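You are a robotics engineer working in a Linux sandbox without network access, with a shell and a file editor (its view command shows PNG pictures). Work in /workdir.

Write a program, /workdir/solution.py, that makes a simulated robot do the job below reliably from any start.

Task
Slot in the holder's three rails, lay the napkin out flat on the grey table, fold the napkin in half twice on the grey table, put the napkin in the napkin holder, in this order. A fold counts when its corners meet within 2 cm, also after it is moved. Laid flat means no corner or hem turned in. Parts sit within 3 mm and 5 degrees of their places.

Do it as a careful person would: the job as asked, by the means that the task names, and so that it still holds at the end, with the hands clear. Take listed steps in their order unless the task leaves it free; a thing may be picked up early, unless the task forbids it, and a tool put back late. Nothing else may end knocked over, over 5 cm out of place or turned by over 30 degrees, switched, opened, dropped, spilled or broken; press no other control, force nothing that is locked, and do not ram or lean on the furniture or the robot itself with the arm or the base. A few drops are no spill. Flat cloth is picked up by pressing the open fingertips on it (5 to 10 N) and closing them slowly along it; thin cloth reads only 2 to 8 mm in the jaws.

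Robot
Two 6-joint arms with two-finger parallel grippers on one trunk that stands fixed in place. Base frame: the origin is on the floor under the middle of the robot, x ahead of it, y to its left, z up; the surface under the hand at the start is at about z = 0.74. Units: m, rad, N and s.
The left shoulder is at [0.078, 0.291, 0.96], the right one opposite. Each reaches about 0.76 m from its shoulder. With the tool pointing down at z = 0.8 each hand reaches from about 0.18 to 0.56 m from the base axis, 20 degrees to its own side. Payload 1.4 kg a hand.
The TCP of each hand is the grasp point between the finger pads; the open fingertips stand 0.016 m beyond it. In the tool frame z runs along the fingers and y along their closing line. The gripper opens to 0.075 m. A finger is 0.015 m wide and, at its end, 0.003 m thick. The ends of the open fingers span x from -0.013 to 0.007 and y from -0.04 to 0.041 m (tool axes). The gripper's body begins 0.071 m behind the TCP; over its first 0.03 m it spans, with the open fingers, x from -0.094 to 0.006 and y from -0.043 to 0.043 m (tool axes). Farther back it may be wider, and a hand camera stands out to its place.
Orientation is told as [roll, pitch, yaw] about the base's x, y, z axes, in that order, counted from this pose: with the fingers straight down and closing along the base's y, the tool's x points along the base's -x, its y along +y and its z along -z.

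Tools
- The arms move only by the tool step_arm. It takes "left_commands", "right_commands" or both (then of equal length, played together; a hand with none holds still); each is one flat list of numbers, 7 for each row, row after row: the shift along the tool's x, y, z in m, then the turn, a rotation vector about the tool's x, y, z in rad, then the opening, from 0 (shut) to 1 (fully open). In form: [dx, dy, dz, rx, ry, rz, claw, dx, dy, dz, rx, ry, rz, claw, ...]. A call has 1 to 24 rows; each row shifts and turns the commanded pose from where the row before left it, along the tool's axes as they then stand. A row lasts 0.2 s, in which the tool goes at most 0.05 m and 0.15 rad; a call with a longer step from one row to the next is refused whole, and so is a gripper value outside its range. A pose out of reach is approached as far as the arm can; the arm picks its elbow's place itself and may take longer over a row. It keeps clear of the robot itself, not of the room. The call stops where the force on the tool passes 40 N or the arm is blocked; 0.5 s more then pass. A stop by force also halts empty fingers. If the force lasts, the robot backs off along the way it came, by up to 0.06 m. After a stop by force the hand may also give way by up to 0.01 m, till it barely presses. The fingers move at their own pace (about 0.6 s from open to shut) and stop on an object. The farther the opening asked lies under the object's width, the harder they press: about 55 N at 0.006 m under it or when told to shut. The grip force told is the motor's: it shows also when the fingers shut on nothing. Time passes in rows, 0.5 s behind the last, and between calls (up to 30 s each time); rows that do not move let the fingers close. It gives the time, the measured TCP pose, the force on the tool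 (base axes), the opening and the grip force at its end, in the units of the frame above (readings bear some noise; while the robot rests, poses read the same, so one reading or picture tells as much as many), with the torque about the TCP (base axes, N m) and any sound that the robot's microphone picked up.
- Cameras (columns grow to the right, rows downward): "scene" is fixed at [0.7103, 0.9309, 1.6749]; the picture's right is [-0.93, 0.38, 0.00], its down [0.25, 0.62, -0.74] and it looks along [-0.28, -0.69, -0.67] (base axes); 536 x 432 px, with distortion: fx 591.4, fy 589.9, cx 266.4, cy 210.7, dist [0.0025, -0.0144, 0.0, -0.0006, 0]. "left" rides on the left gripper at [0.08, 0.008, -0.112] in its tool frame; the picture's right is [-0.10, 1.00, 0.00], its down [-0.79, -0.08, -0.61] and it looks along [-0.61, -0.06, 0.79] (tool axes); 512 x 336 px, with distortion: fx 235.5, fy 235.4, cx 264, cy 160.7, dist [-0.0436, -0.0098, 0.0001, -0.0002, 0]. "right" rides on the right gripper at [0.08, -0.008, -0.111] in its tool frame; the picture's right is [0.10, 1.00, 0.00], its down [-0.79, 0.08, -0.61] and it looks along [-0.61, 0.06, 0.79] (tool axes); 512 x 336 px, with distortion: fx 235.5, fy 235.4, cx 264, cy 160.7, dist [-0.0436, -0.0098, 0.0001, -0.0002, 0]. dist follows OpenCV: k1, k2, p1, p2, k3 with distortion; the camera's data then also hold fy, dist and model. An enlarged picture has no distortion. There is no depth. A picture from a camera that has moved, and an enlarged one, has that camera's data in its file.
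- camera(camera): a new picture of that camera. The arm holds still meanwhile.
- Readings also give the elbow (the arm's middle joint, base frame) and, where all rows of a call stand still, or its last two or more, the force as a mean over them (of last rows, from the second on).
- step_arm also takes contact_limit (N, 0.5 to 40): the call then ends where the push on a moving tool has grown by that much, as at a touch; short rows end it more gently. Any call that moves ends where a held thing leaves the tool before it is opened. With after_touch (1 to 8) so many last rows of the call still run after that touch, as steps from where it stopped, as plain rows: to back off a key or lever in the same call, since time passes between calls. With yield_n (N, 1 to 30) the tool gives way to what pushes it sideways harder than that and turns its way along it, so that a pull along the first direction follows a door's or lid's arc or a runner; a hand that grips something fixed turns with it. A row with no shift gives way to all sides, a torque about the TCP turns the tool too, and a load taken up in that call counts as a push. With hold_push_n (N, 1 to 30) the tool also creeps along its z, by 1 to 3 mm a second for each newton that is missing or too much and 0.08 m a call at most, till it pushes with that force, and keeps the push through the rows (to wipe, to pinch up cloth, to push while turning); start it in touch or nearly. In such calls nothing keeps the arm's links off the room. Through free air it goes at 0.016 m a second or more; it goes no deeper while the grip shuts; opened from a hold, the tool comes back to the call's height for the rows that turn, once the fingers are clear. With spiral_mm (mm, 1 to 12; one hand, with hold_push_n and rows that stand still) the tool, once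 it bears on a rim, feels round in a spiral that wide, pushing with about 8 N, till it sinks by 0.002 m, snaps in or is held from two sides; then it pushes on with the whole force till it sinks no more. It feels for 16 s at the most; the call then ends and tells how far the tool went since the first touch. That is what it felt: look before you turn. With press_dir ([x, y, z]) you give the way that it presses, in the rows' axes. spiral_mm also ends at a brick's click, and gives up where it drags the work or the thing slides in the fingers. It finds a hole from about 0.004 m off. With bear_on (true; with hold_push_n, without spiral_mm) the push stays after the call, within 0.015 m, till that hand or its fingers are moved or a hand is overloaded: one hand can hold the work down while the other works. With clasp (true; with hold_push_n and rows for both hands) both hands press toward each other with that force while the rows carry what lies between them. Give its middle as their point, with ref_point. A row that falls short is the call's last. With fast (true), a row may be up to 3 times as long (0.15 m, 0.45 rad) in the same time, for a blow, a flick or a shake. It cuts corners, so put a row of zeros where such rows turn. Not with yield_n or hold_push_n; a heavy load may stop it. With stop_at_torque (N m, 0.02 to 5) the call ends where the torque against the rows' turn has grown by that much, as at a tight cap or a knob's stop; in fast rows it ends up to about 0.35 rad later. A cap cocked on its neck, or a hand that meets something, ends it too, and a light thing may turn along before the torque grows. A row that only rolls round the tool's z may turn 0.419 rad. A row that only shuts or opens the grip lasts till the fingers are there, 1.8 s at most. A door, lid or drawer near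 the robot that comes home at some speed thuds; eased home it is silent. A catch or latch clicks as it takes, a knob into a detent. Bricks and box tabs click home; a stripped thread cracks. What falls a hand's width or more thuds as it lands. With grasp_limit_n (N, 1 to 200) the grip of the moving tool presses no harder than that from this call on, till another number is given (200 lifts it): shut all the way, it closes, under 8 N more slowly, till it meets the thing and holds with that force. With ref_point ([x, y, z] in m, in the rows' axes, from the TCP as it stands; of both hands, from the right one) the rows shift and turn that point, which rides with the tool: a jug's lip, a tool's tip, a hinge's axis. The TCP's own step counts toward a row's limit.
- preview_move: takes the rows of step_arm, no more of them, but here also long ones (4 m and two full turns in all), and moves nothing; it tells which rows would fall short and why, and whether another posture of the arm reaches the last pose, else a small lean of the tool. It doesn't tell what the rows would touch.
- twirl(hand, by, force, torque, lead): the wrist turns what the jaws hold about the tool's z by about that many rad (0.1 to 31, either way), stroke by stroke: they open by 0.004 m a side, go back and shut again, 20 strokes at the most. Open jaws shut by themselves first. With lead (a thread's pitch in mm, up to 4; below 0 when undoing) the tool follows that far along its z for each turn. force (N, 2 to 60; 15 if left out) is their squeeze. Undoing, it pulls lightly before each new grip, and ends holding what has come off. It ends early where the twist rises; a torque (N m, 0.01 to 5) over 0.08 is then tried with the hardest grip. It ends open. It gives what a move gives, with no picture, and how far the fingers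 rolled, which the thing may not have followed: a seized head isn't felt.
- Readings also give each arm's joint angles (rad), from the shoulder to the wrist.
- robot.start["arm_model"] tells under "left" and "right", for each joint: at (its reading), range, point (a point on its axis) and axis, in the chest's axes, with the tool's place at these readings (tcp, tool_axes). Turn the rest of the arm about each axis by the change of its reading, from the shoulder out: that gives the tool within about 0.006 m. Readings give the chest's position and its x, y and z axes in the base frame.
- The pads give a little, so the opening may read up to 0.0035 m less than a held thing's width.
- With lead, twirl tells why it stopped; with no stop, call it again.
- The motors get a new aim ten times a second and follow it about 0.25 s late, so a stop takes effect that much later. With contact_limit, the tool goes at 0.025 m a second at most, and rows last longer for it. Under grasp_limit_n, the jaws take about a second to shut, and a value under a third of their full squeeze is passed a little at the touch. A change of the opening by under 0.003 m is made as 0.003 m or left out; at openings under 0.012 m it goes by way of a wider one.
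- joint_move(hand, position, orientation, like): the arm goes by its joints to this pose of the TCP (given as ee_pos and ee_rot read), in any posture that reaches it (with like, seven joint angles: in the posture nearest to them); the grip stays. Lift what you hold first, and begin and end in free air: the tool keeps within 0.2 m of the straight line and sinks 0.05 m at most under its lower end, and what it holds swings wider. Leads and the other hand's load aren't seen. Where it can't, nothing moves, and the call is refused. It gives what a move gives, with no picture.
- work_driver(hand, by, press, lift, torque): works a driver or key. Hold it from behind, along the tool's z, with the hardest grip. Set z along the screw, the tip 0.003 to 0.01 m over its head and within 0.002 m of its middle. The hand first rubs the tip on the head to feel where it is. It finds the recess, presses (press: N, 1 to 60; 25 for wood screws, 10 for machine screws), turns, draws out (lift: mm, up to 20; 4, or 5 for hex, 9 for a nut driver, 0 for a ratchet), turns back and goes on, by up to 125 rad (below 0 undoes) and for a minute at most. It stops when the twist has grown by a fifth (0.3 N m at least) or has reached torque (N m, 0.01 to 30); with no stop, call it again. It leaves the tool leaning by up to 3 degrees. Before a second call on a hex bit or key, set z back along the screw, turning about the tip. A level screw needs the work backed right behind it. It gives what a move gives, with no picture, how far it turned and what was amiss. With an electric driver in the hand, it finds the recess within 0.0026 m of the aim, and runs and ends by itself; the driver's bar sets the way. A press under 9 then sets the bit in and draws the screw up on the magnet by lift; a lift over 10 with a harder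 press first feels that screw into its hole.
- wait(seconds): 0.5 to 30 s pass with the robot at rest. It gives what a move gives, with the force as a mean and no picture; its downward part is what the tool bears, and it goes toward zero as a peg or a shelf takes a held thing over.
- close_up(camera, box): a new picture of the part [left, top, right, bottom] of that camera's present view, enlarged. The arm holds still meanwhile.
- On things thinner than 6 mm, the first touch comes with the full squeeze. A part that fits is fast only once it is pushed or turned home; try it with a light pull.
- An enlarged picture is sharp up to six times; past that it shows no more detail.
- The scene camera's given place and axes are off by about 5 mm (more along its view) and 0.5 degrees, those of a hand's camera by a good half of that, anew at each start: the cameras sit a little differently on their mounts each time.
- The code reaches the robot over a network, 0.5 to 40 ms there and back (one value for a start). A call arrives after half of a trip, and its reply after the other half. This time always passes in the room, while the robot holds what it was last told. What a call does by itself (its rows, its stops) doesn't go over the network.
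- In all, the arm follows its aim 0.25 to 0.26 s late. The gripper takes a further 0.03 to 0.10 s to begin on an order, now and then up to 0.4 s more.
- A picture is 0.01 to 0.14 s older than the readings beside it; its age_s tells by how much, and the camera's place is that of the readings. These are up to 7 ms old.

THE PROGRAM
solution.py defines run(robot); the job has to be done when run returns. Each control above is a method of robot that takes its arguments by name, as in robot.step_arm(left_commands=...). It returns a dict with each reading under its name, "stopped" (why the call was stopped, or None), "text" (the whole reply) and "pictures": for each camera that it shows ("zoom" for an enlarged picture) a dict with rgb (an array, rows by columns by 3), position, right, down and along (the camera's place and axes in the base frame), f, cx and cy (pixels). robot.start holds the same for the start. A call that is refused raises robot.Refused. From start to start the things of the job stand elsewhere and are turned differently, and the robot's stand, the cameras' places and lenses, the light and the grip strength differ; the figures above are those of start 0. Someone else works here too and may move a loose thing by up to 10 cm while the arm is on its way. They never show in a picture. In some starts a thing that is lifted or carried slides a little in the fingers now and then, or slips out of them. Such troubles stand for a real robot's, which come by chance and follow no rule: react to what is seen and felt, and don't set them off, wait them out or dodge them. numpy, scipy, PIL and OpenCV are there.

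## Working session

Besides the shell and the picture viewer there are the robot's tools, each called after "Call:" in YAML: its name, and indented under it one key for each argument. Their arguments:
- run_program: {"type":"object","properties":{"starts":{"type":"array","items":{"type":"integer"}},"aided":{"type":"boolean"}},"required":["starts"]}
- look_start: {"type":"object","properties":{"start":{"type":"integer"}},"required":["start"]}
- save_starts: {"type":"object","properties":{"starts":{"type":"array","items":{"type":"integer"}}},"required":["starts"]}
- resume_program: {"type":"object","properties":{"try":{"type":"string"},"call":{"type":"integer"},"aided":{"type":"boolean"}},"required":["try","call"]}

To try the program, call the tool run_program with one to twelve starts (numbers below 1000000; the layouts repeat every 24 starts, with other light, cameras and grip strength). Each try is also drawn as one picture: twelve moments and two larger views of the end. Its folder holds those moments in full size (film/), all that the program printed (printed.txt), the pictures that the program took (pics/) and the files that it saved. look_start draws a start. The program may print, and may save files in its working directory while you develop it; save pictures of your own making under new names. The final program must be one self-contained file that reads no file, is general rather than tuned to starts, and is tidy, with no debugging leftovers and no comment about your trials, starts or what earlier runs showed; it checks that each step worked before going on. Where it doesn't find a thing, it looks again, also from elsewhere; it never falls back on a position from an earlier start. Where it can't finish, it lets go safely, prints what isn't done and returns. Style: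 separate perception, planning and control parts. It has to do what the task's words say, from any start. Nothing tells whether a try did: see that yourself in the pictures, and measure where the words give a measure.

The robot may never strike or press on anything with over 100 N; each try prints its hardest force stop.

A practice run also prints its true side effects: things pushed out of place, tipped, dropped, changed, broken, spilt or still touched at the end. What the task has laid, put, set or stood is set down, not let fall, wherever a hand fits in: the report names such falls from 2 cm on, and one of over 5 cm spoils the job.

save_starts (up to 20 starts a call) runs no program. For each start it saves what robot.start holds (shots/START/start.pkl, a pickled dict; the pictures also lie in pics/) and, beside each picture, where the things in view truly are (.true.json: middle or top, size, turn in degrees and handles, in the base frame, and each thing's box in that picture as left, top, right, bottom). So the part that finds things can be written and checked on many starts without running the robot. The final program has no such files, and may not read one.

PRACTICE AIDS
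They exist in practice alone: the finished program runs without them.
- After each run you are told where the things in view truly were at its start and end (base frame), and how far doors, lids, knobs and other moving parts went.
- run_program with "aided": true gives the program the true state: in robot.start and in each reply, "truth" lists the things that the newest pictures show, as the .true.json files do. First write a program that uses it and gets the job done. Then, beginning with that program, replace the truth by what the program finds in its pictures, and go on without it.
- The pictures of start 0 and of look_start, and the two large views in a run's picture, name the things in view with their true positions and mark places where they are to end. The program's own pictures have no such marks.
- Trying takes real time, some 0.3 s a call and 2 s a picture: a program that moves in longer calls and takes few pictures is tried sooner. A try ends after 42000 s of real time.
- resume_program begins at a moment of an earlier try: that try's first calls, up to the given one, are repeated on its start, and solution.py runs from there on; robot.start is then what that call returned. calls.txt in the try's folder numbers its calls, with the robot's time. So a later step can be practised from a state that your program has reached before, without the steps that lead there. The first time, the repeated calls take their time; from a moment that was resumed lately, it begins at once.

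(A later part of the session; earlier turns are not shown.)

```bash
cd /workdir && cat parts/p60* parts/p42* parts/p05*
```

```text
# =============================================================================
# Control: the arms
# =============================================================================

class Halt(Exception):
    """A step that cannot be finished."""


class Arm:
    """One arm's readings and commands.

    goal is where the tool is meant to be. The pose that the robot is told, aim, leads it by
    what the joints' friction takes, and by what a wanted push on the work takes."""

    BEHIND = np.array([-10, -27, -13, -16, -15, -18]) * 1e-3
    AHEAD = np.array([10, 20, 15, 13, 15, 18]) * 1e-3
    PLAY = np.array([3.2, 1.1, 0.0, 1.6, 2.5, 3.7]) * 1e-3
    STIFFNESS = np.array([80.0, 80.0, 80.0, 10.0, 10.0, 10.0])

    def __init__(self, name, start):
        self.name, self.side = name, 1 if name == "left" else -1
        chest = Pose(start["chest position"], np.array(start["chest axes"]).T)
        self.told = self.chain = Chain(start["arm_model"][name], chest)
        tool = Pose(start[name + "_ee_pos"], Rotation.from_euler("xyz", start[name + "_ee_rot"]).as_matrix() @ FINGERS_DOWN)
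        self.told_mount = self.mount = tool.inverse() @ View(start["pictures"][name]).pose
        self.opening, self.lead = JAW_TRAVEL, np.zeros(6)
        self.read(start)
        self.restart()

    def read(self, reply):
        self.motors = np.array(reply[self.name + "_joint angles"])[Chain.MOVING]
        self.width = reply[self.name + "_gripper_width"]
        self.squeeze = reply[self.name + "_gripper_force"]

    def read_camera(self, camera):
        """Takes the joint angles from the pose that is told with a picture."""
        tool, slopes = self.told.jacobian(self.motors)
        error = tool.error_to(camera @ self.told_mount.inverse())
        self.motors = self.motors + np.linalg.lstsq(slopes, error, rcond=1e-3)[0]

    def calibrate(self, offsets, mount):
        self.chain = self.told.offset_by(offsets)
        self.mount = self.told_mount.turned(mount[3:]).shifted(mount[:3])
        self.goal = self.chain.forward(self.goal_q)

    @property
    def q(self):
        return self.motors - self.PLAY * np.clip(self.lead / self.AHEAD, -1, 1)

    @property
    def pose(self):
        return self.chain.forward(self.q)

    def restart(self):
        """Takes the command to lie where the arm is."""
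        self.aim_q, self.lead, self.push = self.motors, np.zeros(6), np.zeros(3)
        self.stay()

    def stay(self):
        """Makes the place that the arm has got to its goal."""
        self.goal_q, self.goal = self.q, self.pose

    def advance(self, q, push):
        """Moves the goal on to these joint angles, and gives the aim that brings the arm there."""
        self.lead = np.clip(self.lead + 5 * (q - self.goal_q), self.BEHIND, self.AHEAD)
        (self.goal, slopes), self.goal_q, self.push = self.chain.jacobian(q), q, push
        return q + self.lead + slopes[:3].T @ push / self.STIFFNESS

    def stand_free(self):
        """Takes in that the arm stands in free air: the robot's command lies no farther off than friction allows."""
        self.aim_q = self.q + np.clip(self.aim_q - self.q, 1.6 * self.BEHIND, 1.6 * self.AHEAD)

    def trim(self):
        """The aim that takes out what is left of the error in free air."""
        error = self.goal_q - self.q
        lag = np.clip(self.aim_q - self.q, 1.6 * self.BEHIND, 1.6 * self.AHEAD)
        lead = np.where(error > 0, np.maximum(lag, 0.8 * self.AHEAD), np.minimum(lag, 0.8 * self.BEHIND))
        self.lead = np.where(np.abs(error) > 0.0015, lead, lag - error)
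        return self.goal_q + self.lead

    @property
    def tip(self):
        return self.pose @ FINGERTIP

    @property
    def miss(self):
        return self.goal @ FINGERTIP - self.tip


class Way:
    """A waypoint: the tool's pose, the jaws' opening and the force to push with. None keeps the pose or opening."""

    def __init__(self, pose=None, opening=None, push=(0.0, 0.0, 0.0), swing=False):
        self.pose, self.opening, self.push, self.swing = pose, opening, np.array(push, float), swing


class Rig:
    """The robot's arms and cameras."""

    def __init__(self, robot):
        self.robot = robot
        self.arms = {name: Arm(name, robot.start) for name in HANDS}
        self.left, self.right = self.arms["left"], self.arms["right"]
        self.grey = {name: View(picture).grey for name, picture in robot.start["pictures"].items()}
        self.scene = View(robot.start["pictures"]["scene"])
        self.reply = robot.start

    def other(self, arm):
        return self.left if arm is self.right else self.right

    def read(self, reply):
        self.reply = reply
        for arm in self.arms.values():
            arm.read(reply)

    def look(self, camera, box=None):
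        if box is None:
            reply = self.robot.camera(camera=camera)
        else:
            reply = self.robot.close_up(camera=camera, box=[int(v) for v in box])
        picture = reply["pictures"][camera if box is None else "zoom"]
        view = View(picture, self.grey[camera])
        if camera in self.arms:
            arm = self.arms[camera]
            arm.read_camera(view.pose)
            view.pose = arm.pose @ arm.mount
            view.mark_fingers(arm.pose, arm.width)
        for arm in self.arms.values():
            if arm.name != camera:
                view.mark_balls(arm.chain.body(arm.q))
        record(self, camera, picture, reply, view)  #DEV
        return view

    def zoom(self, point, reach):
        """An enlarged picture from the scene camera of the level square that reaches so far round the point."""
        pixels = self.scene.project(point + reach * np.array([[x, y, 0.0] for x in (-1, 1) for y in (-1, 1)]))
        low = np.clip(pixels.min(axis=0), 0, self.scene.size - 41)
        return self.look("scene", np.r_[low, np.clip(pixels.max(axis=0), low + 40, self.scene.size - 1)])

    def move(self, *legs, speed=0.035, settle=0.0, free=True, **options):
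        """Runs legs, each a dict from arm to Way, the arms in step. speed is in metres a row.

        With settle, it corrects the end till it is that near. A move in free air that falls short
        is tried once more. Tells whether it ran to its end."""
        tracks = {arm: [] for arm in self.arms.values() if any(arm in leg for leg in legs)}
        for number, leg in enumerate(legs):
            count = max(self.rows_for(arm, way, speed) for arm, way in leg.items())
            parts = np.arange(1, count + 1) / count
            if number == len(legs) - 1 and count > 1:
                parts = np.r_[parts[:-1], 1 - 0.3 / count, 1.0]
            for arm, track in tracks.items():
                track += self.track(arm, leg.get(arm, Way(push=arm.push)), parts)
        ends = {arm: Way(arm.goal, arm.opening) for arm in tracks}
        done = self.play(tracks, **options)
        if free and not done and not self.reply["stopped"]:
            done = self.move(ends, speed=speed, free=False)
        if done and settle:
            self.settle(list(tracks), settle)
        return done

    def go(self, arm, pose=None, opening=None, push=(0.0, 0.0, 0.0), swing=False, **options):
        return self.move({arm: Way(pose, opening, push, swing)}, **options)

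    def settle(self, arms, within, tries=3):
        for _ in range(tries):
            off = [arm for arm in arms if norm(arm.miss) > within or arm.goal.gap(arm.pose)[1] > 8 * within]
            if not off:
                return
            self.play({arm: [(arm.trim(), arm.opening)] for arm in off})

    @staticmethod
    def rows_for(arm, way, speed):
        q = arm.goal_q if way.pose is None else arm.chain.solve(way.pose, None if way.swing else arm.goal_q)[0]
        shift, turn = arm.goal.gap(arm.chain.forward(q))
        turn = max(turn, np.abs(q - arm.goal_q).max() * (1.0 if way.swing else 0.5))
        jaws = 0.0 if way.opening is None else abs(way.opening - arm.opening)
        return int(np.ceil(max(shift / speed, turn / min(0.13, 6 * speed), norm(way.push - arm.push) / 4,
                               jaws / speed if speed < 0.01 else 0.0, 0.5)))

    @staticmethod
    def track(arm, way, parts):
        """The aims and openings of one leg: straight, or by the joints if it is a swing."""
        begin, begin_q, push, opening = arm.goal, arm.goal_q, arm.push, arm.opening
        end = begin if way.pose is None else way.pose
        end_q = arm.chain.solve(end)[0] if way.swing else None
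        arm.opening = opening if way.opening is None else float(np.clip(way.opening, 0, JAW_TRAVEL))
        rows = []
        for part in parts:
            if way.swing:
                q = begin_q + part * (end_q - begin_q)
            else:
                q = arm.chain.solve(begin.toward(end, part), arm.goal_q)[0]
                if part == 1 and norm(arm.chain.forward(q) @ FINGERTIP - end @ FINGERTIP) > .004: log('UNREACHED', arm.name, end.p, arm.chain.forward(q).gap(end))  #DEV
            rows.append((arm.advance(q, push + part * (way.push - push)), opening + part * (arm.opening - opening)))
        return rows

    def play(self, tracks, **options):
        """Sends tracks of (aim, opening) as rows that keep to the robot's limits."""
        rows = {arm: [] for arm in tracks}
        last = {arm: arm.aim_q for arm in tracks}
        for aims in zip(*tracks.values()):
            gaps = [arm.told.forward(last[arm]).gap(arm.told.forward(q)) for arm, (q, _) in zip(tracks, aims)]
            count = int(np.ceil(max(max(shift / 0.047, turn / 0.143, 0.5) for shift, turn in gaps)))
            for arm, (q, opening) in zip(tracks, aims):
                for before, after in zip(np.linspace(last[arm], q, count + 1), np.linspace(last[arm], q, count + 1)[1:]):
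                    step = arm.told.forward(before).inverse() @ arm.told.forward(after)
                    rows[arm].append((after, [*step.p, *rotvec(step.R), opening / JAW_TRAVEL]))
                last[arm] = q
        for first in range(0, len(next(iter(rows.values()))), 24):
            chunks = {arm: rows[arm][first:first + 24] for arm in rows}
            self.read(self.robot.step_arm(**{arm.name + "_commands": [float(v) for _, row in chunk for v in row]
                                             for arm, chunk in chunks.items()}, **options))
            for arm, chunk in chunks.items():
                arm.aim_q = chunk[-1][0]
            trace(self, chunks)  #DEV
            if self.reply["stopped"]:
                for arm in chunks:
                    arm.restart()
                return False
            short = [arm for arm in chunks if arm.name + " hand out of reach" in self.reply["text"]]
            if short:
                for arm in chunks:
                    self.resync(arm)
                return False
        return True

    def resync(self, arm):
        """Sets the robot's command to where the arm is, after rows that fell short."""
        arm.restart()
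        try:
            self.read(self.robot.joint_move(hand=arm.name, position=self.reply[arm.name + "_ee_pos"],
                                            orientation=self.reply[arm.name + "_ee_rot"],
                                            like=self.reply[arm.name + "_joint angles"]))
            log('  RESYNC', arm.name, ((arm.aim_q - arm.motors) * 1000).round(), self.reply['time_s'], self.reply['text'][:200] if self.reply['stopped'] else '')  #DEV
        except self.robot.Refused:
            log('  RESYNC refused')  #DEV
            arm.stay()


def tip_pose(tip, axes):
    """The tool's pose that has its fingertips at this point."""
    return Pose(np.asarray(tip, float) - axes @ FINGERTIP, axes)


def outward(arm, point):
    return direction(heading(np.asarray(point) - arm.chain.base))


def carry_pose(tip, yaw, lean=0.0):
    """The fingers leaning by so much about their closing line, away from the camera's side."""
    return tip_pose(tip, tool_axes(yaw, lean * direction(yaw)))


def arms_apart(joints):
    """The gap between two arms at these joint angles."""
    return balls_apart(*(arm.chain.body(q) for arm, q in joints.items()))


def clearance(poses):
    return arms_apart({arm: arm.chain.solve(pose)[0] for arm, pose in poses.items()})


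def route_clearance(joints, stages):
    """The least gap between the arms, or one and the stand, on swings through stages of joint angles."""
    gaps = []
    for stage in stages:
        for part in np.linspace(0.1, 1, 10):
            now = {arm: q + part * (stage.get(arm, q) - q) for arm, q in joints.items()}
            gaps += [arms_apart(now)] + [arm.chain.off_stand(now[arm]) + 0.013 for arm in stage]
        joints = {**joints, **stage}
    return min(gaps)


def plan_route(joints, goals, idle):
    """Stages of poses that take the arms from these joint angles to their goals, clear of the robot. Idle arms may make way."""
    singly = [{arm: pose} for arm, pose in goals.items()]
    aside = {arm: rest_pose(arm) for arm in joints if arm in goals or arm in idle}
    halfway = {arm: arm.chain.forward((joints[arm] + arm.chain.solve(pose)[0]) / 2) for arm, pose in goals.items()}
    routes = [[goals], singly, singly[::-1]]
    routes += [[{arm: pose.shifted([out, 0.0, 0.0]) for arm, pose in halfway.items()}, goals] for out in (0.05, 0.1)]
    routes += [[{arm: pose}, goals] for arm, pose in aside.items()] + [[aside, goals]]
    best = (-np.inf, None)
    for route in routes:
        gap = route_clearance(joints, [{arm: arm.chain.solve(pose)[0] for arm, pose in stage.items()} for stage in route])
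        best = (gap, route) if gap > best[0] + 0.003 else best
        if gap > 0.025:
            break
    if best[0] < .025 or best[1] is not routes[0]: log(f'  ROUTE gap {best[0]:.3f}', [i for i, r in enumerate(routes) if r is best[1]], [[a.name for a in s] for s in best[1]])  #DEV
    return best[1]


def off_holder(arm, q, holder):
    return off_box(arm.chain.body(q)[9:], holder, (BASE_HALF, BASE_HALF, PEARL_Z + PEARL_RADIUS))


def can_pinch(arm, pose, holder):
    """Whether the arm reaches this low pose with something to spare, clear of the stand and the holder."""
    wrist = pose @ [-0.044, 0.0, -0.185] - arm.chain.base
    if norm(wrist[:2]) > 0.545 or abs(wrap(tool_yaw(pose) - heading(wrist))) > 2.0:
        return False
    q, reached = arm.chain.solve(pose.shifted(0.008 * outward(arm, pose.p)))
    return reached and arm.chain.off_stand(q) > 0.022 and off_holder(arm, q, holder) > -0.008


def pinch_pose(arm, point, yaw, swerve, holder, lean=0.0):
    """A reachable pose with both fingertips level at this point, turned from yaw by swerve at most, and its cost.

    It leans by lean or more, if it can."""
    turns = np.arange(-int(swerve / 0.13), int(swerve / 0.13) + 1) * 0.13
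    for cost, turn, lean in sorted((abs(turn) + 0.8 * abs(part - lean), turn, part) for turn in turns
                                   for part in np.arange(-6, 7) * 0.1):
        pose = carry_pose(point, yaw + turn, lean)
        if can_pinch(arm, pose, holder):
            return pose, cost
    return None, np.inf


def view_pose(arm, target, yaw, height, slant=0.31):
    """A reachable pose from which the arm's camera, about so high, sees the target clear of the fingers."""
    sight = unit([-0.3, 0.0, 0.95])
    for back in np.arange(0.0, 0.4, 0.03):
        for lift in (height, height - 0.03, height - 0.06):
            eye = target + lift * (UP - slant * direction(yaw)) - back * outward(arm, target)
            eye[0] = max(eye[0], NEAREST_X)
            axes = tool_axes(yaw)
            turn = np.cross(axes @ sight, unit(target - eye))
            axes = rot(unit(turn) * np.arcsin(norm(turn))) @ axes
            pose = Pose(eye - axes @ arm.mount.p, axes)
            q, reached = arm.chain.solve(pose)
            if reached and pose.p[0] > NEAREST_X and pose.p[2] > TABLE_Z + 0.1 and arm.chain.off_stand(q) > 0.02:
                return pose
    return None


def rest_pose(arm):
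    return carry_pose([0.29, 0.42 * arm.side, 0.94], 0.0)


def tool_yaw(pose):
    """The yaw that tool_axes takes for this pose, lean aside."""
    lean = np.cross(-UP, pose.R[:, 2])
    upright = rot(-unit(lean) * np.arccos(np.clip(-pose.R[2, 2], -1, 1))) @ pose.R
    return heading(-upright[:, 0])
import sys, os, time, pickle  #DEV
np.set_printoptions(precision=4, suppress=True, linewidth=190)  #DEV
DEV = dict(pics=[], t0=time.time(), file=None, truth=None, tag='')  #DEV
def log(*a):  #DEV
    if DEV['file'] is None: DEV['file'] = open('log.txt', 'a', buffering=1) if '/runs/' in os.getcwd() else sys.stdout  #DEV
    print(*a, file=DEV['file'])  #DEV
def record(rig, camera, picture, reply, view):  #DEV
    watch()  #DEV
    DEV['truth'] = reply.get('truth', DEV['truth']); n = len(DEV['pics']); DEV['pics'].append(n)  #DEV
    os.makedirs('rec', exist_ok=True)  #DEV
    pic = dict(picture); pic['rgb'] = cv2.imencode('.png', picture['rgb'][..., ::-1])[1]  #DEV
    pickle.dump(dict(pic=pic, cam=camera, tag=DEV['tag'], grey=rig.grey[camera], truth=reply.get('truth'), fingers=np.packbits(view.fingers), cal=(view.pose.p, view.pose.R), tools={h: (a.pose.p, a.pose.R) for h, a in rig.arms.items()}, qs={h: a.q for h, a in rig.arms.items()}, lead={h: a.lead for h, a in rig.arms.items()}, lag={h: a.aim_q - a.q for h, a in rig.arms.items()}, r={k: v for k, v in rig.reply.items() if k not in ('pictures', 'text', 'truth')}), open(f'rec/{n:03d}.pkl', 'wb'))  #DEV
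    log(f'  pic {n} {camera} {DEV["tag"]}')  #DEV
def trace(rig, chunks):  #DEV
    watch()  #DEV
    for l in rig.reply['text'].splitlines():  #DEV
        if not l.startswith(('left_', 'right_', 'time_s', 'chest', 'left joints allow', 'right joints allow', 'truth', 'stops so far')): log('    TEXT', l[:300])  #DEV
    for a, c in chunks.items(): log(f"    t={rig.reply['time_s']:.1f} real={time.time()-DEV['t0']:.0f} {a.name[0]} n={len(c)} tip={(a.tip*1000).round(1)} miss={(a.miss*1000).round(1)} rot={np.degrees(rotvec(a.goal.R@a.pose.R.T)).round(1)} lag={((a.aim_q-a.q)*1000).round(0)} F={rig.reply[a.name+'_wrist_force']} w={a.width} gf={a.squeeze} {rig.reply['stopped'] or ''}")  #DEV
def truth(name): return [t for t in DEV['truth'] if t['name'] == name]  #DEV
def start_number(): return int(os.getcwd().split('start')[-1].split('_')[0])  #DEV
DEV['limit'] = 1500  #DEV
def watch():  #DEV
    if '/runs/' in os.getcwd() and time.time() - DEV['t0'] > DEV['limit']: raise KeyboardInterrupt('watchdog')  #DEV
class Counted:  #DEV
    def __init__(s, robot, n=0): s.r = robot; s.start = robot.start; s.Refused = robot.Refused; DEV['calls'] = n  #DEV
    def __getattr__(s, k):  #DEV
        def f(**kw): r = getattr(s.r, k)(**kw); DEV['calls'] += 1; return r  #DEV
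        return f  #DEV
def checkpoint(b, name, **extra):  #DEV
    c = b.calibration; d = dict(start=b.rig.robot.start, calls=DEV['calls'], state=c.state, spread=c.spread, reply={k: v for k, v in b.rig.reply.items() if k != 'pictures'}, slotted=[(p.p, p.R) for p in b.slotted], extra=extra, arms={h: {k: getattr(a, k) for k in ('aim_q', 'goal_q', 'lead', 'push', 'opening', 'motors')} for h, a in b.rig.arms.items()})  #DEV
    pickle.dump(d, open(f'ck_{name}.pkl', 'wb')); log('CHECKPOINT', name, 'call', DEV['calls'])  #DEV
def restore(cls, robot, file):  #DEV
    DEV['t0'] = time.time(); d = pickle.load(open(file, 'rb')); r = Counted(robot, d['calls']); r.start = d['start']; b = cls(r)  #DEV
    b.calibration = c = Calibration(b.arms, Pose()); c.state, c.spread = d['state'], d['spread']; b.rig.read(d['reply']); b.slotted = [Pose(*p) for p in d['slotted']]  #DEV
    for h, a in b.rig.arms.items():  #DEV
        a.__dict__.update(d['arms'][h]); a.calibrate(c.state[c.part[a]][:6], c.state[c.part[a]][6:])  #DEV
    return b, d['extra']  #DEV
def napkin_truth(tag=''):  #DEV
    for t in (truth('napkin') if DEV['truth'] else [])[:1]:  #DEV
        oc = np.array(t['own_corners']); log('NAPKIN', tag, 'open', t['lies_open'], 'top', t['top_z'], (oc * 1000).round().astype(int).tolist(), 'sides', (np.linalg.norm(oc - np.roll(oc, 1, 0), axis=1) * 1000).round())  #DEV
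def rail_truth(rail, holder):  #DEV
    if not DEV['truth']: return  #DEV
    H = [t for t in truth('napkin holder') if 'centre' in t]; R = truth('rhinestone rail')  #DEV
    if not H or not R: return log('    truth: none')  #DEV
    H = flat_pose(at_height(H[0]['centre'], TABLE_Z), np.radians(H[0]['yaw'] + 90)); mine = holder.inverse() @ rail  #DEV
    t = min(R, key=lambda t: norm(H.inverse() @ t['centre'] - mine.p))  #DEV
    log('    truth: rail', ((H.inverse() @ t['centre']) * 1000).round(), 'yaw', t['yaw'], 'tilt', t['tilt'], t['foot_top_z'], 'believed', (mine.p * 1000).round(1), round(np.degrees(mine.yaw), 1), 'holder', H.p[:2], round(np.degrees(H.yaw)))  #DEV
def rails_truth():  #DEV
    H = [t for t in truth('napkin holder') if 'centre' in t] if DEV['truth'] else []  #DEV
    if not H: return None  #DEV
    H = flat_pose(at_height(H[0]['centre'], TABLE_Z), np.radians(H[0]['yaw'] + 90))  #DEV
    return [((H.inverse() @ t['centre']) * 1000).round().astype(int).tolist() + [t['tilt']] for t in truth('rhinestone rail')]  #DEV
def zoom(rig, tag, point, reach=.2): DEV['tag'] = tag; rig.zoom(np.array(point), reach); napkin_truth(tag)  #DEV
def corners_true(): t = truth('napkin') if DEV['truth'] else []; return np.array(t[0]['own_corners']) if t else None  #DEV
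def fold_truth(tag):  #DEV
    c = corners_true()  #DEV
    if c is not None: log(tag, 'xy gaps', np.sort(np.linalg.norm(c[:, None, :2] - c[None, :, :2], axis=-1)[np.triu_indices(4, 1)] * 1000).round())  #DEV
def peep(rig, tag, arms):  #DEV
    if DEV.get('peep') or not arms: DEV['tag'] = tag; [rig.look(c) for c in [a.name for a in arms] or ['scene']]  #DEV
```

```bash
cd /workdir && cat parts/p44* parts/p30* parts/p32*
```

```text
# =============================================================================
# Planning: where to take the napkin
# =============================================================================

class Grip:
    """A pinch of cloth next to a tip of its outline. It raises a pleat along the hem that runs toward `toward`.

    tab is how much more cloth is to stand out beyond the fingers."""

    def __init__(self, arm, corner, toward):
        self.arm, self.corner, self.toward = arm, corner, toward
        self.opening, self.tab = 0.05, 0.0
        self.pose, self.cost = None, np.inf

    @property
    def point(self):
        return self.pose @ FINGERTIP

    @property
    def at_corner(self):
        return self.corner.flaw < 2.6

    @property
    def hem(self):
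        return max(self.corner.hems, key=lambda hem: hem @ self.toward) if self.at_corner else self.toward

    def plan(self, cloth, holder, lean=0.0):
        """Finds how the hand can stand at the tip, and where. Tells whether it can."""
        self.pose, self.cost = pinch_pose(self.arm, self.corner.point + 0.03 * self.corner.inward, heading(self.hem), 1.6, holder, lean)
        return self.pose is not None and self.place(cloth, holder)

    def place(self, cloth, holder, margin=0.006):
        """Shifts the pinch to the place nearest to the tip that has both fingers on the cloth. Tells whether there is one."""
        tip, closing = self.corner.point, self.pose.R[:, 1]
        pads = np.array([side * (self.opening / 2 + self.tab) * closing + s * unit(np.cross(closing, UP))
                         for side in (-1, 1) for s in (-0.006, 0.006)])
        shifts = Chart((-0.07, -0.07), (0.07, 0.07), 0.002).points(0.0).reshape(-1, 3)
        depth = ndimage.distance_transform_edt(cloth) * TABLE_CHART.cell
        index = TABLE_CHART.index((tip + shifts)[:, None] + pads)
        fits = ndimage.map_coordinates(depth, np.moveaxis(index, -1, 0), order=1).min(axis=1) > margin
        fits &= np.abs(holder.inverse() @ ((tip + shifts)[:, None] + pads))[..., :2].max(axis=-1).min(axis=1) > BASE_HALF + 0.012
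        if not fits.any():
            return False
        point = at_height(tip + shifts[fits][np.linalg.norm(shifts[fits], axis=1).argmin()], TABLE_Z)
        pose = tip_pose(point, self.pose.R)
        if not self.arm.chain.reaches(pose):
            pose = pinch_pose(self.arm, point, tool_yaw(pose), 0.27, holder)[0]
        self.pose = self.pose if pose is None else pose
        return pose is not None


def backed_off(pose, back=0.09):
    return pose.shifted(-back * pose.R[:, 2])


def grip_choices(napkin):
    """The corner-like tips, and the outermost points all round."""
    choices = [corner for corner in napkin.corners if corner.flaw < 3.5]
    for angle in np.arange(0, 2 * np.pi, np.pi / 8):
        tip = napkin.points[(napkin.points @ direction(angle)).argmax()]
        if all(norm(tip - other.point) > 0.03 for other in choices):
            inward = unit(napkin.points[np.linalg.norm(napkin.points - tip, axis=1) < 0.04].mean(axis=0) - tip)
            choices.append(Corner(tip, inward, (rot(0.7 * UP) @ inward, rot(-0.7 * UP) @ inward), 4.5))
    return choices


def pair_cost(one, two, shun):
    """Small for two tips that may well be the corners of one hem, with one on the left."""
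    line, span = unit(two.point - one.point), norm(two.point - one.point)
    cost = 6 * max(0.0, NAPKIN_SIDE - span) + 60 * max(0.0, span - NAPKIN_SIDE - 0.03) + 0.6 * (1 + line[1])
    for corner, toward in ((one, line), (two, -line)):
        cost += np.clip(corner.flaw, 1.4, 4.5) + sum(weight for tip, weight in shun if norm(corner.point - tip) < 0.06)
        cost += 4 * (1 - max(hem @ toward for hem in corner.hems))
    return cost - 1.5 * min(np.cross(line, one.inward)[2] * np.cross(line, two.inward)[2], 0.4)


def choose_grips(napkin, left, right, holder, shun=()):
    """A grip for each hand, as likely as can be on two corners of one hem. None if there is no pair.

    shun lists tips, each with what it costs to take it."""
    choices = grip_choices(napkin)
    pairs = [(pair_cost(one, two, shun), one, two) for one in choices for two in choices
             if norm(two.point - one.point) > 0.15 and unit(two.point - one.point)[1] < -0.1]
    best, beyond = (np.inf, None), set()
    for cost, one, two in sorted(pairs, key=lambda pair: pair[0])[:40]:
        if cost > best[0]:
            break
        grips = [Grip(left, one, unit(two.point - one.point)), Grip(right, two, unit(one.point - two.point))]
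        for lean in (0.0, 0.3, 0.6):
            for grip in grips:
                if (grip.arm, grip.corner) in beyond or not grip.plan(napkin.mask, holder, lean):
                    beyond.add((grip.arm, grip.corner))
            if any((grip.arm, grip.corner) in beyond for grip in grips):
                break
            if min(clearance({grip.arm: backed_off(grip.pose, back) for grip in grips}) for back in (0.0, 0.09)) > 0.03:
                best = min(best, (cost + sum(max(0.0, grip.cost - 0.4) for grip in grips), grips), key=lambda pair: pair[0])
                break
    return best[1]


def hold_hem(grips):
    """Whether the grips take two corners squarely."""
    return all(grip.at_corner and abs(wrap(tool_yaw(grip.pose) - heading(grip.hem))) < 0.4 for grip in grips)


def trails_near(grips, napkin):
    """Whether the napkin lies on the robot's side of the hands, once these stand abreast."""
    return np.cross(grips[1].point - grips[0].point, napkin.centre - grips[0].point)[2] < 0


def choose_tow(napkin, arms, holder, shun=()):
    """A grip for one hand, on the likeliest corner that it reaches, in a list that is empty if there is none."""
    def cost(corner):
        return corner.flaw + sum(weight for tip, weight in shun if norm(corner.point - tip) < 0.06)

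    for corner in sorted(grip_choices(napkin), key=cost):
        for arm in sorted(arms, key=lambda arm: norm((corner.point - arm.chain.base)[:2])):
            grip = Grip(arm, corner, outward(arm, corner.point))
            if grip.plan(napkin.mask, holder):
                return [grip]
    return []


def plan_line(points, holder):
    """Poses for both hands, the left one first, that pinch up one ridge between their points. None if there are none.

    On a long ridge both cameras stand outside. On a short one the hands stand one behind the other and lean apart."""
    (left, one), (right, two) = points.items()
    yaws = {left: heading(two - one), right: heading(one - two) if norm(two - one) > 0.2 else heading(two - one)}
    choices = []
    for arm, point in points.items():
        poses = [(abs(lean), carry_pose(point, yaws[arm], lean)) for lean in np.arange(-5, 8) * 0.1]
        choices.append([(cost, pose, arm.chain.solve(pose)[0]) for cost, pose in poses if can_pinch(arm, pose, holder)])
    pairs = sorted(((a, b) for a in choices[0] for b in choices[1]), key=lambda pair: pair[0][0] ** 2 + 2 * pair[1][0] ** 2)
    return next(({left: a[1], right: b[1]} for gap in (0.03, 0.022, 0.014) for a, b in pairs
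                 if arms_apart({left: a[2], right: b[2]}) > gap), None)


# =============================================================================
# Perception: the napkin
# =============================================================================

TABLE_CHART = Chart((0.1, -0.75), (0.9, 0.5), 0.002)


class Corner:
    """A tip of the napkin's outline. flaw is small where it looks like one of its own corners, lying flat."""

    def __init__(self, point, inward, hems, flaw):
        self.point, self.inward, self.hems, self.flaw = point, inward, hems, flaw


class Sight:
    """What one picture shows of purple cloth, drawn on the table's plan."""

    def __init__(self, view, z=TABLE_Z + 0.001):
        self.view, self.z = view, z
        points = TABLE_CHART.points(z)
        pixels = view.project(points)
        ahead = (points - view.pose.p) @ view.pose.R[:, 2] > 0.6 * np.linalg.norm(points - view.pose.p, axis=-1)
        self.known = ahead & view.shows(pixels, 2) & (view.sample(view.fingers, pixels) == 0)
        self.distance = np.where(self.known, np.linalg.norm(points - view.pose.p, axis=-1), np.inf)
        self.purple = view.sample(view.purple, pixels) * self.known
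        self.light = view.sample(view.light, pixels)
        strong = self.purple[self.purple > 0.18]
        self.level = 0.5 * np.median(strong) if strong.size else 0.18
        cloth = cv2.morphologyEx((self.purple > self.level).astype(np.uint8), cv2.MORPH_OPEN, np.ones((2, 2), np.uint8))
        self.cloth = ndimage.binary_fill_holes(cloth)

    def outline(self, region):
        """Points 1.5 mm apart round the cloth that lies in the region, and which of them are truly seen."""
        labels = ndimage.label(self.cloth)[0]
        counts = np.bincount(labels[region & self.cloth], minlength=1)
        if counts.max() < 100:
            return np.zeros((0, 3)), np.zeros(0, bool)
        piece = labels == counts.argmax()
        near = ndimage.binary_dilation(piece, iterations=2)
        shade = np.where(ndimage.binary_erosion(piece), 2 * self.level, self.purple * near).astype(np.float32)
        fine = cv2.resize(shade, None, fx=3, fy=3, interpolation=cv2.INTER_LINEAR) > self.level
        ring = max(cv2.findContours(fine.astype(np.uint8), cv2.RETR_EXTERNAL, cv2.CHAIN_APPROX_NONE)[0], key=len)
        ring = ndimage.gaussian_filter1d((ring[:, 0, ::-1] - 1) / 3, 2, axis=0, mode="wrap")
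        if cv2.contourArea(ring.astype(np.float32), True) < 0:
            ring = ring[::-1]
        run = np.r_[0, np.cumsum(np.linalg.norm(np.diff(ring, axis=0), axis=1))] * TABLE_CHART.cell
        ring = np.stack([np.interp(np.arange(0, run[-1], 0.0015), run, ring[:, i]) for i in (0, 1)], axis=1)
        seen = ndimage.binary_erosion(self.known, iterations=2)[tuple(np.round(ring).astype(int).T)]
        return TABLE_CHART.point(ring, self.z), seen

    def corners(self, region):
        points, seen = self.outline(region)
        if len(points) < 60:
            return []
        back, on = np.roll(points, 13, axis=0) - points, np.roll(points, -13, axis=0) - points
        angles = np.arctan2(np.cross(on, back)[:, 2], (on * back).sum(axis=1)) % (2 * np.pi)
        tips = (angles == ndimage.minimum_filter1d(angles, 17, mode="wrap")) & (angles < np.radians(152))
        return [self.corner_at(points, i) for i in np.flatnonzero(tips)
                if seen.take(np.arange(i - 12, i + 13), mode="wrap").all()]

    def corner_at(self, points, index):
        """Fits the two hems that meet at this point of the outline."""
        hems, wobble = [], 0.0
        for sign in (1, -1):
            hem = points.take(index + sign * np.arange(3, 19), axis=0, mode="wrap")
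            _, spread, axes = np.linalg.svd(hem - hem.mean(axis=0))
            hems.append((hem.mean(axis=0), axes[0] * np.sign(axes[0] @ (hem[-1] - hem[0]))))
            wobble += spread[1] / 4
        (first, one), (second, two) = hems
        angle, inward = np.arccos(np.clip(one @ two, -1, 1)), unit(one + two)
        meet = first + one * np.linalg.lstsq(np.c_[one, -two], second - first, rcond=None)[0][0]
        blunt = norm(meet - points[index])
        point = meet if blunt < 0.005 else points[index]
        wedge = np.array([point + a * one + b * two for a in np.linspace(0.005, 0.03, 7) for b in np.linspace(0.005, 0.03, 7)])
        shading = ndimage.map_coordinates(self.light, TABLE_CHART.index(wedge).T, order=1).std()
        flaws = np.array([(angle - np.pi / 2) / 0.2, wobble / 0.001, blunt / 0.003, shading / 0.06])
        corner = Corner(point, inward, (one, two), norm(flaws))
        corner.flaws = flaws  #DEV
        return corner


def find_tip(sight, near, toward):
    """The point of the cloth's outline near this place that lies farthest in a direction. None if none shows."""
    points, seen = sight.outline(np.linalg.norm(TABLE_CHART.points(TABLE_Z) - near, axis=-1) < 0.07)
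    points = points[seen & (np.linalg.norm(points - near, axis=1) < 0.07)]
    return at_height(points[(points @ toward).argmax()], TABLE_Z) if len(points) > 20 else None


class Napkin:
    """The napkin as several pictures show it together. found is False if none does."""

    def __init__(self, sights, keep_out=None):
        self.sights = sights
        nearest = np.argmin([sight.distance for sight in sights], axis=0)
        known = np.any([sight.known for sight in sights], axis=0)
        cloth = np.take_along_axis(np.array([sight.cloth for sight in sights]), nearest[None], axis=0)[0]
        labels = ndimage.label(cloth if keep_out is None else cloth & ~keep_out)[0]
        counts = np.bincount(labels[labels > 0], minlength=1)
        self.found = counts.max() * TABLE_CHART.cell ** 2 > 0.004
        if not self.found:
            return
        self.mask = ndimage.binary_fill_holes(labels == counts.argmax())
        self.points = TABLE_CHART.point(np.argwhere(self.mask), TABLE_Z)
        self.centre, self.area = self.points.mean(axis=0), len(self.points) * TABLE_CHART.cell ** 2
        self.unseen = TABLE_CHART.point(np.argwhere(ndimage.binary_dilation(self.mask, iterations=6) & ~known & ~self.mask),
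                                        TABLE_Z)
        self.corners = []
        for corner in sorted((c for sight in sights for c in sight.corners(self.mask)), key=lambda c: c.flaw):
            if all(norm(corner.point - other.point) > 0.025 for other in self.corners):
                self.corners.append(corner)


class Sheet:
    """The napkin lying as a rectangle: frame is its middle, half its half sizes."""

    RIM = np.array([point for s in np.linspace(-1, 1, 12, endpoint=False) for point in ((s, -1), (1, s), (-s, 1), (-1, -s))])

    def __init__(self, frame, half):
        self.frame, self.half = frame, np.array(half, float)

    @classmethod
    def around(cls, napkin, half):
        """The rectangle of these half sizes, the longer one first, that covers the napkin best."""
        box = cv2.boxPoints(cv2.minAreaRect(napkin.points[:, :2].astype(np.float32)))
        longer = max(box[1] - box[0], box[2] - box[1], key=norm)
        period = np.pi / 2 if half[0] == half[1] else np.pi
        return cls(flat_pose(at_height(box.mean(axis=0), TABLE_Z), wrap(heading(longer), period)), half)

    def at(self, u, v):
        """The point at these parts of the half sizes."""
        return self.frame @ [u * self.half[0], v * self.half[1], 0.0]

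    def outline_in(self, sight):
        local = self.frame.inverse() @ TABLE_CHART.points(TABLE_Z)
        points, seen = sight.outline((np.abs(local[..., :2]) < self.half + 0.02).all(axis=-1))
        return points[seen]

    def fitted(self, points, give=0.004):
        """The rectangle that fits outline points best. Its half sizes may give by about so much."""
        sheet = self
        for scale in (0.02, 0.01, 0.005, 0.003, 0.003):
            local = (sheet.frame.inverse() @ points)[:, :2]
            axis = (np.abs(local) - sheet.half).argmax(axis=1)
            normal = np.eye(2)[axis] * np.sign(local)
            errors = (local * normal).sum(axis=1) - sheet.half[axis]
            slopes = np.c_[normal, local[:, 0] * normal[:, 1] - local[:, 1] * normal[:, 0], np.abs(normal)]
            weights = 1 / (1 + (errors / scale) ** 2) / 0.01 ** 2
            firm = 1 / np.square([0.03, 0.03, 0.3, give, give])
            step = np.linalg.solve(slopes.T @ (weights[:, None] * slopes) + np.diag(firm),
                                   slopes.T @ (weights * errors) + firm * np.r_[0, 0, 0, self.half - sheet.half])
            sheet = Sheet(sheet.frame @ flat_pose([step[0], step[1], 0.0], step[2]), sheet.half + step[3:])
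        return sheet

    def faults(self, sight, points):
        """How far the cloth's outline strays from each point of the rim; nan where the picture doesn't show."""
        rim = np.array([self.at(u, v) for u, v in self.RIM])
        shown = ndimage.map_coordinates(ndimage.binary_erosion(sight.known, iterations=6), TABLE_CHART.index(rim).T, order=0)
        if len(points) == 0:
            return np.full(len(rim), np.nan)
        gaps = np.linalg.norm(rim[:, None, :2] - points[None, :, :2], axis=-1).min(axis=1)
        return np.where(shown, gaps, np.nan)


def measure_sheet(sight, half, keep_out):
    """The cloth in a picture as a rectangle of about these half sizes, and its rim's faults. None if there is none."""
    napkin = Napkin([sight], keep_out)
    guess = Sheet.around(napkin, half) if napkin.found else None
    points = [] if guess is None else guess.outline_in(sight)
    if len(points) < 150:
        return None
    sheet = guess.fitted(points)
    return sheet, sheet.faults(sight, points)
```

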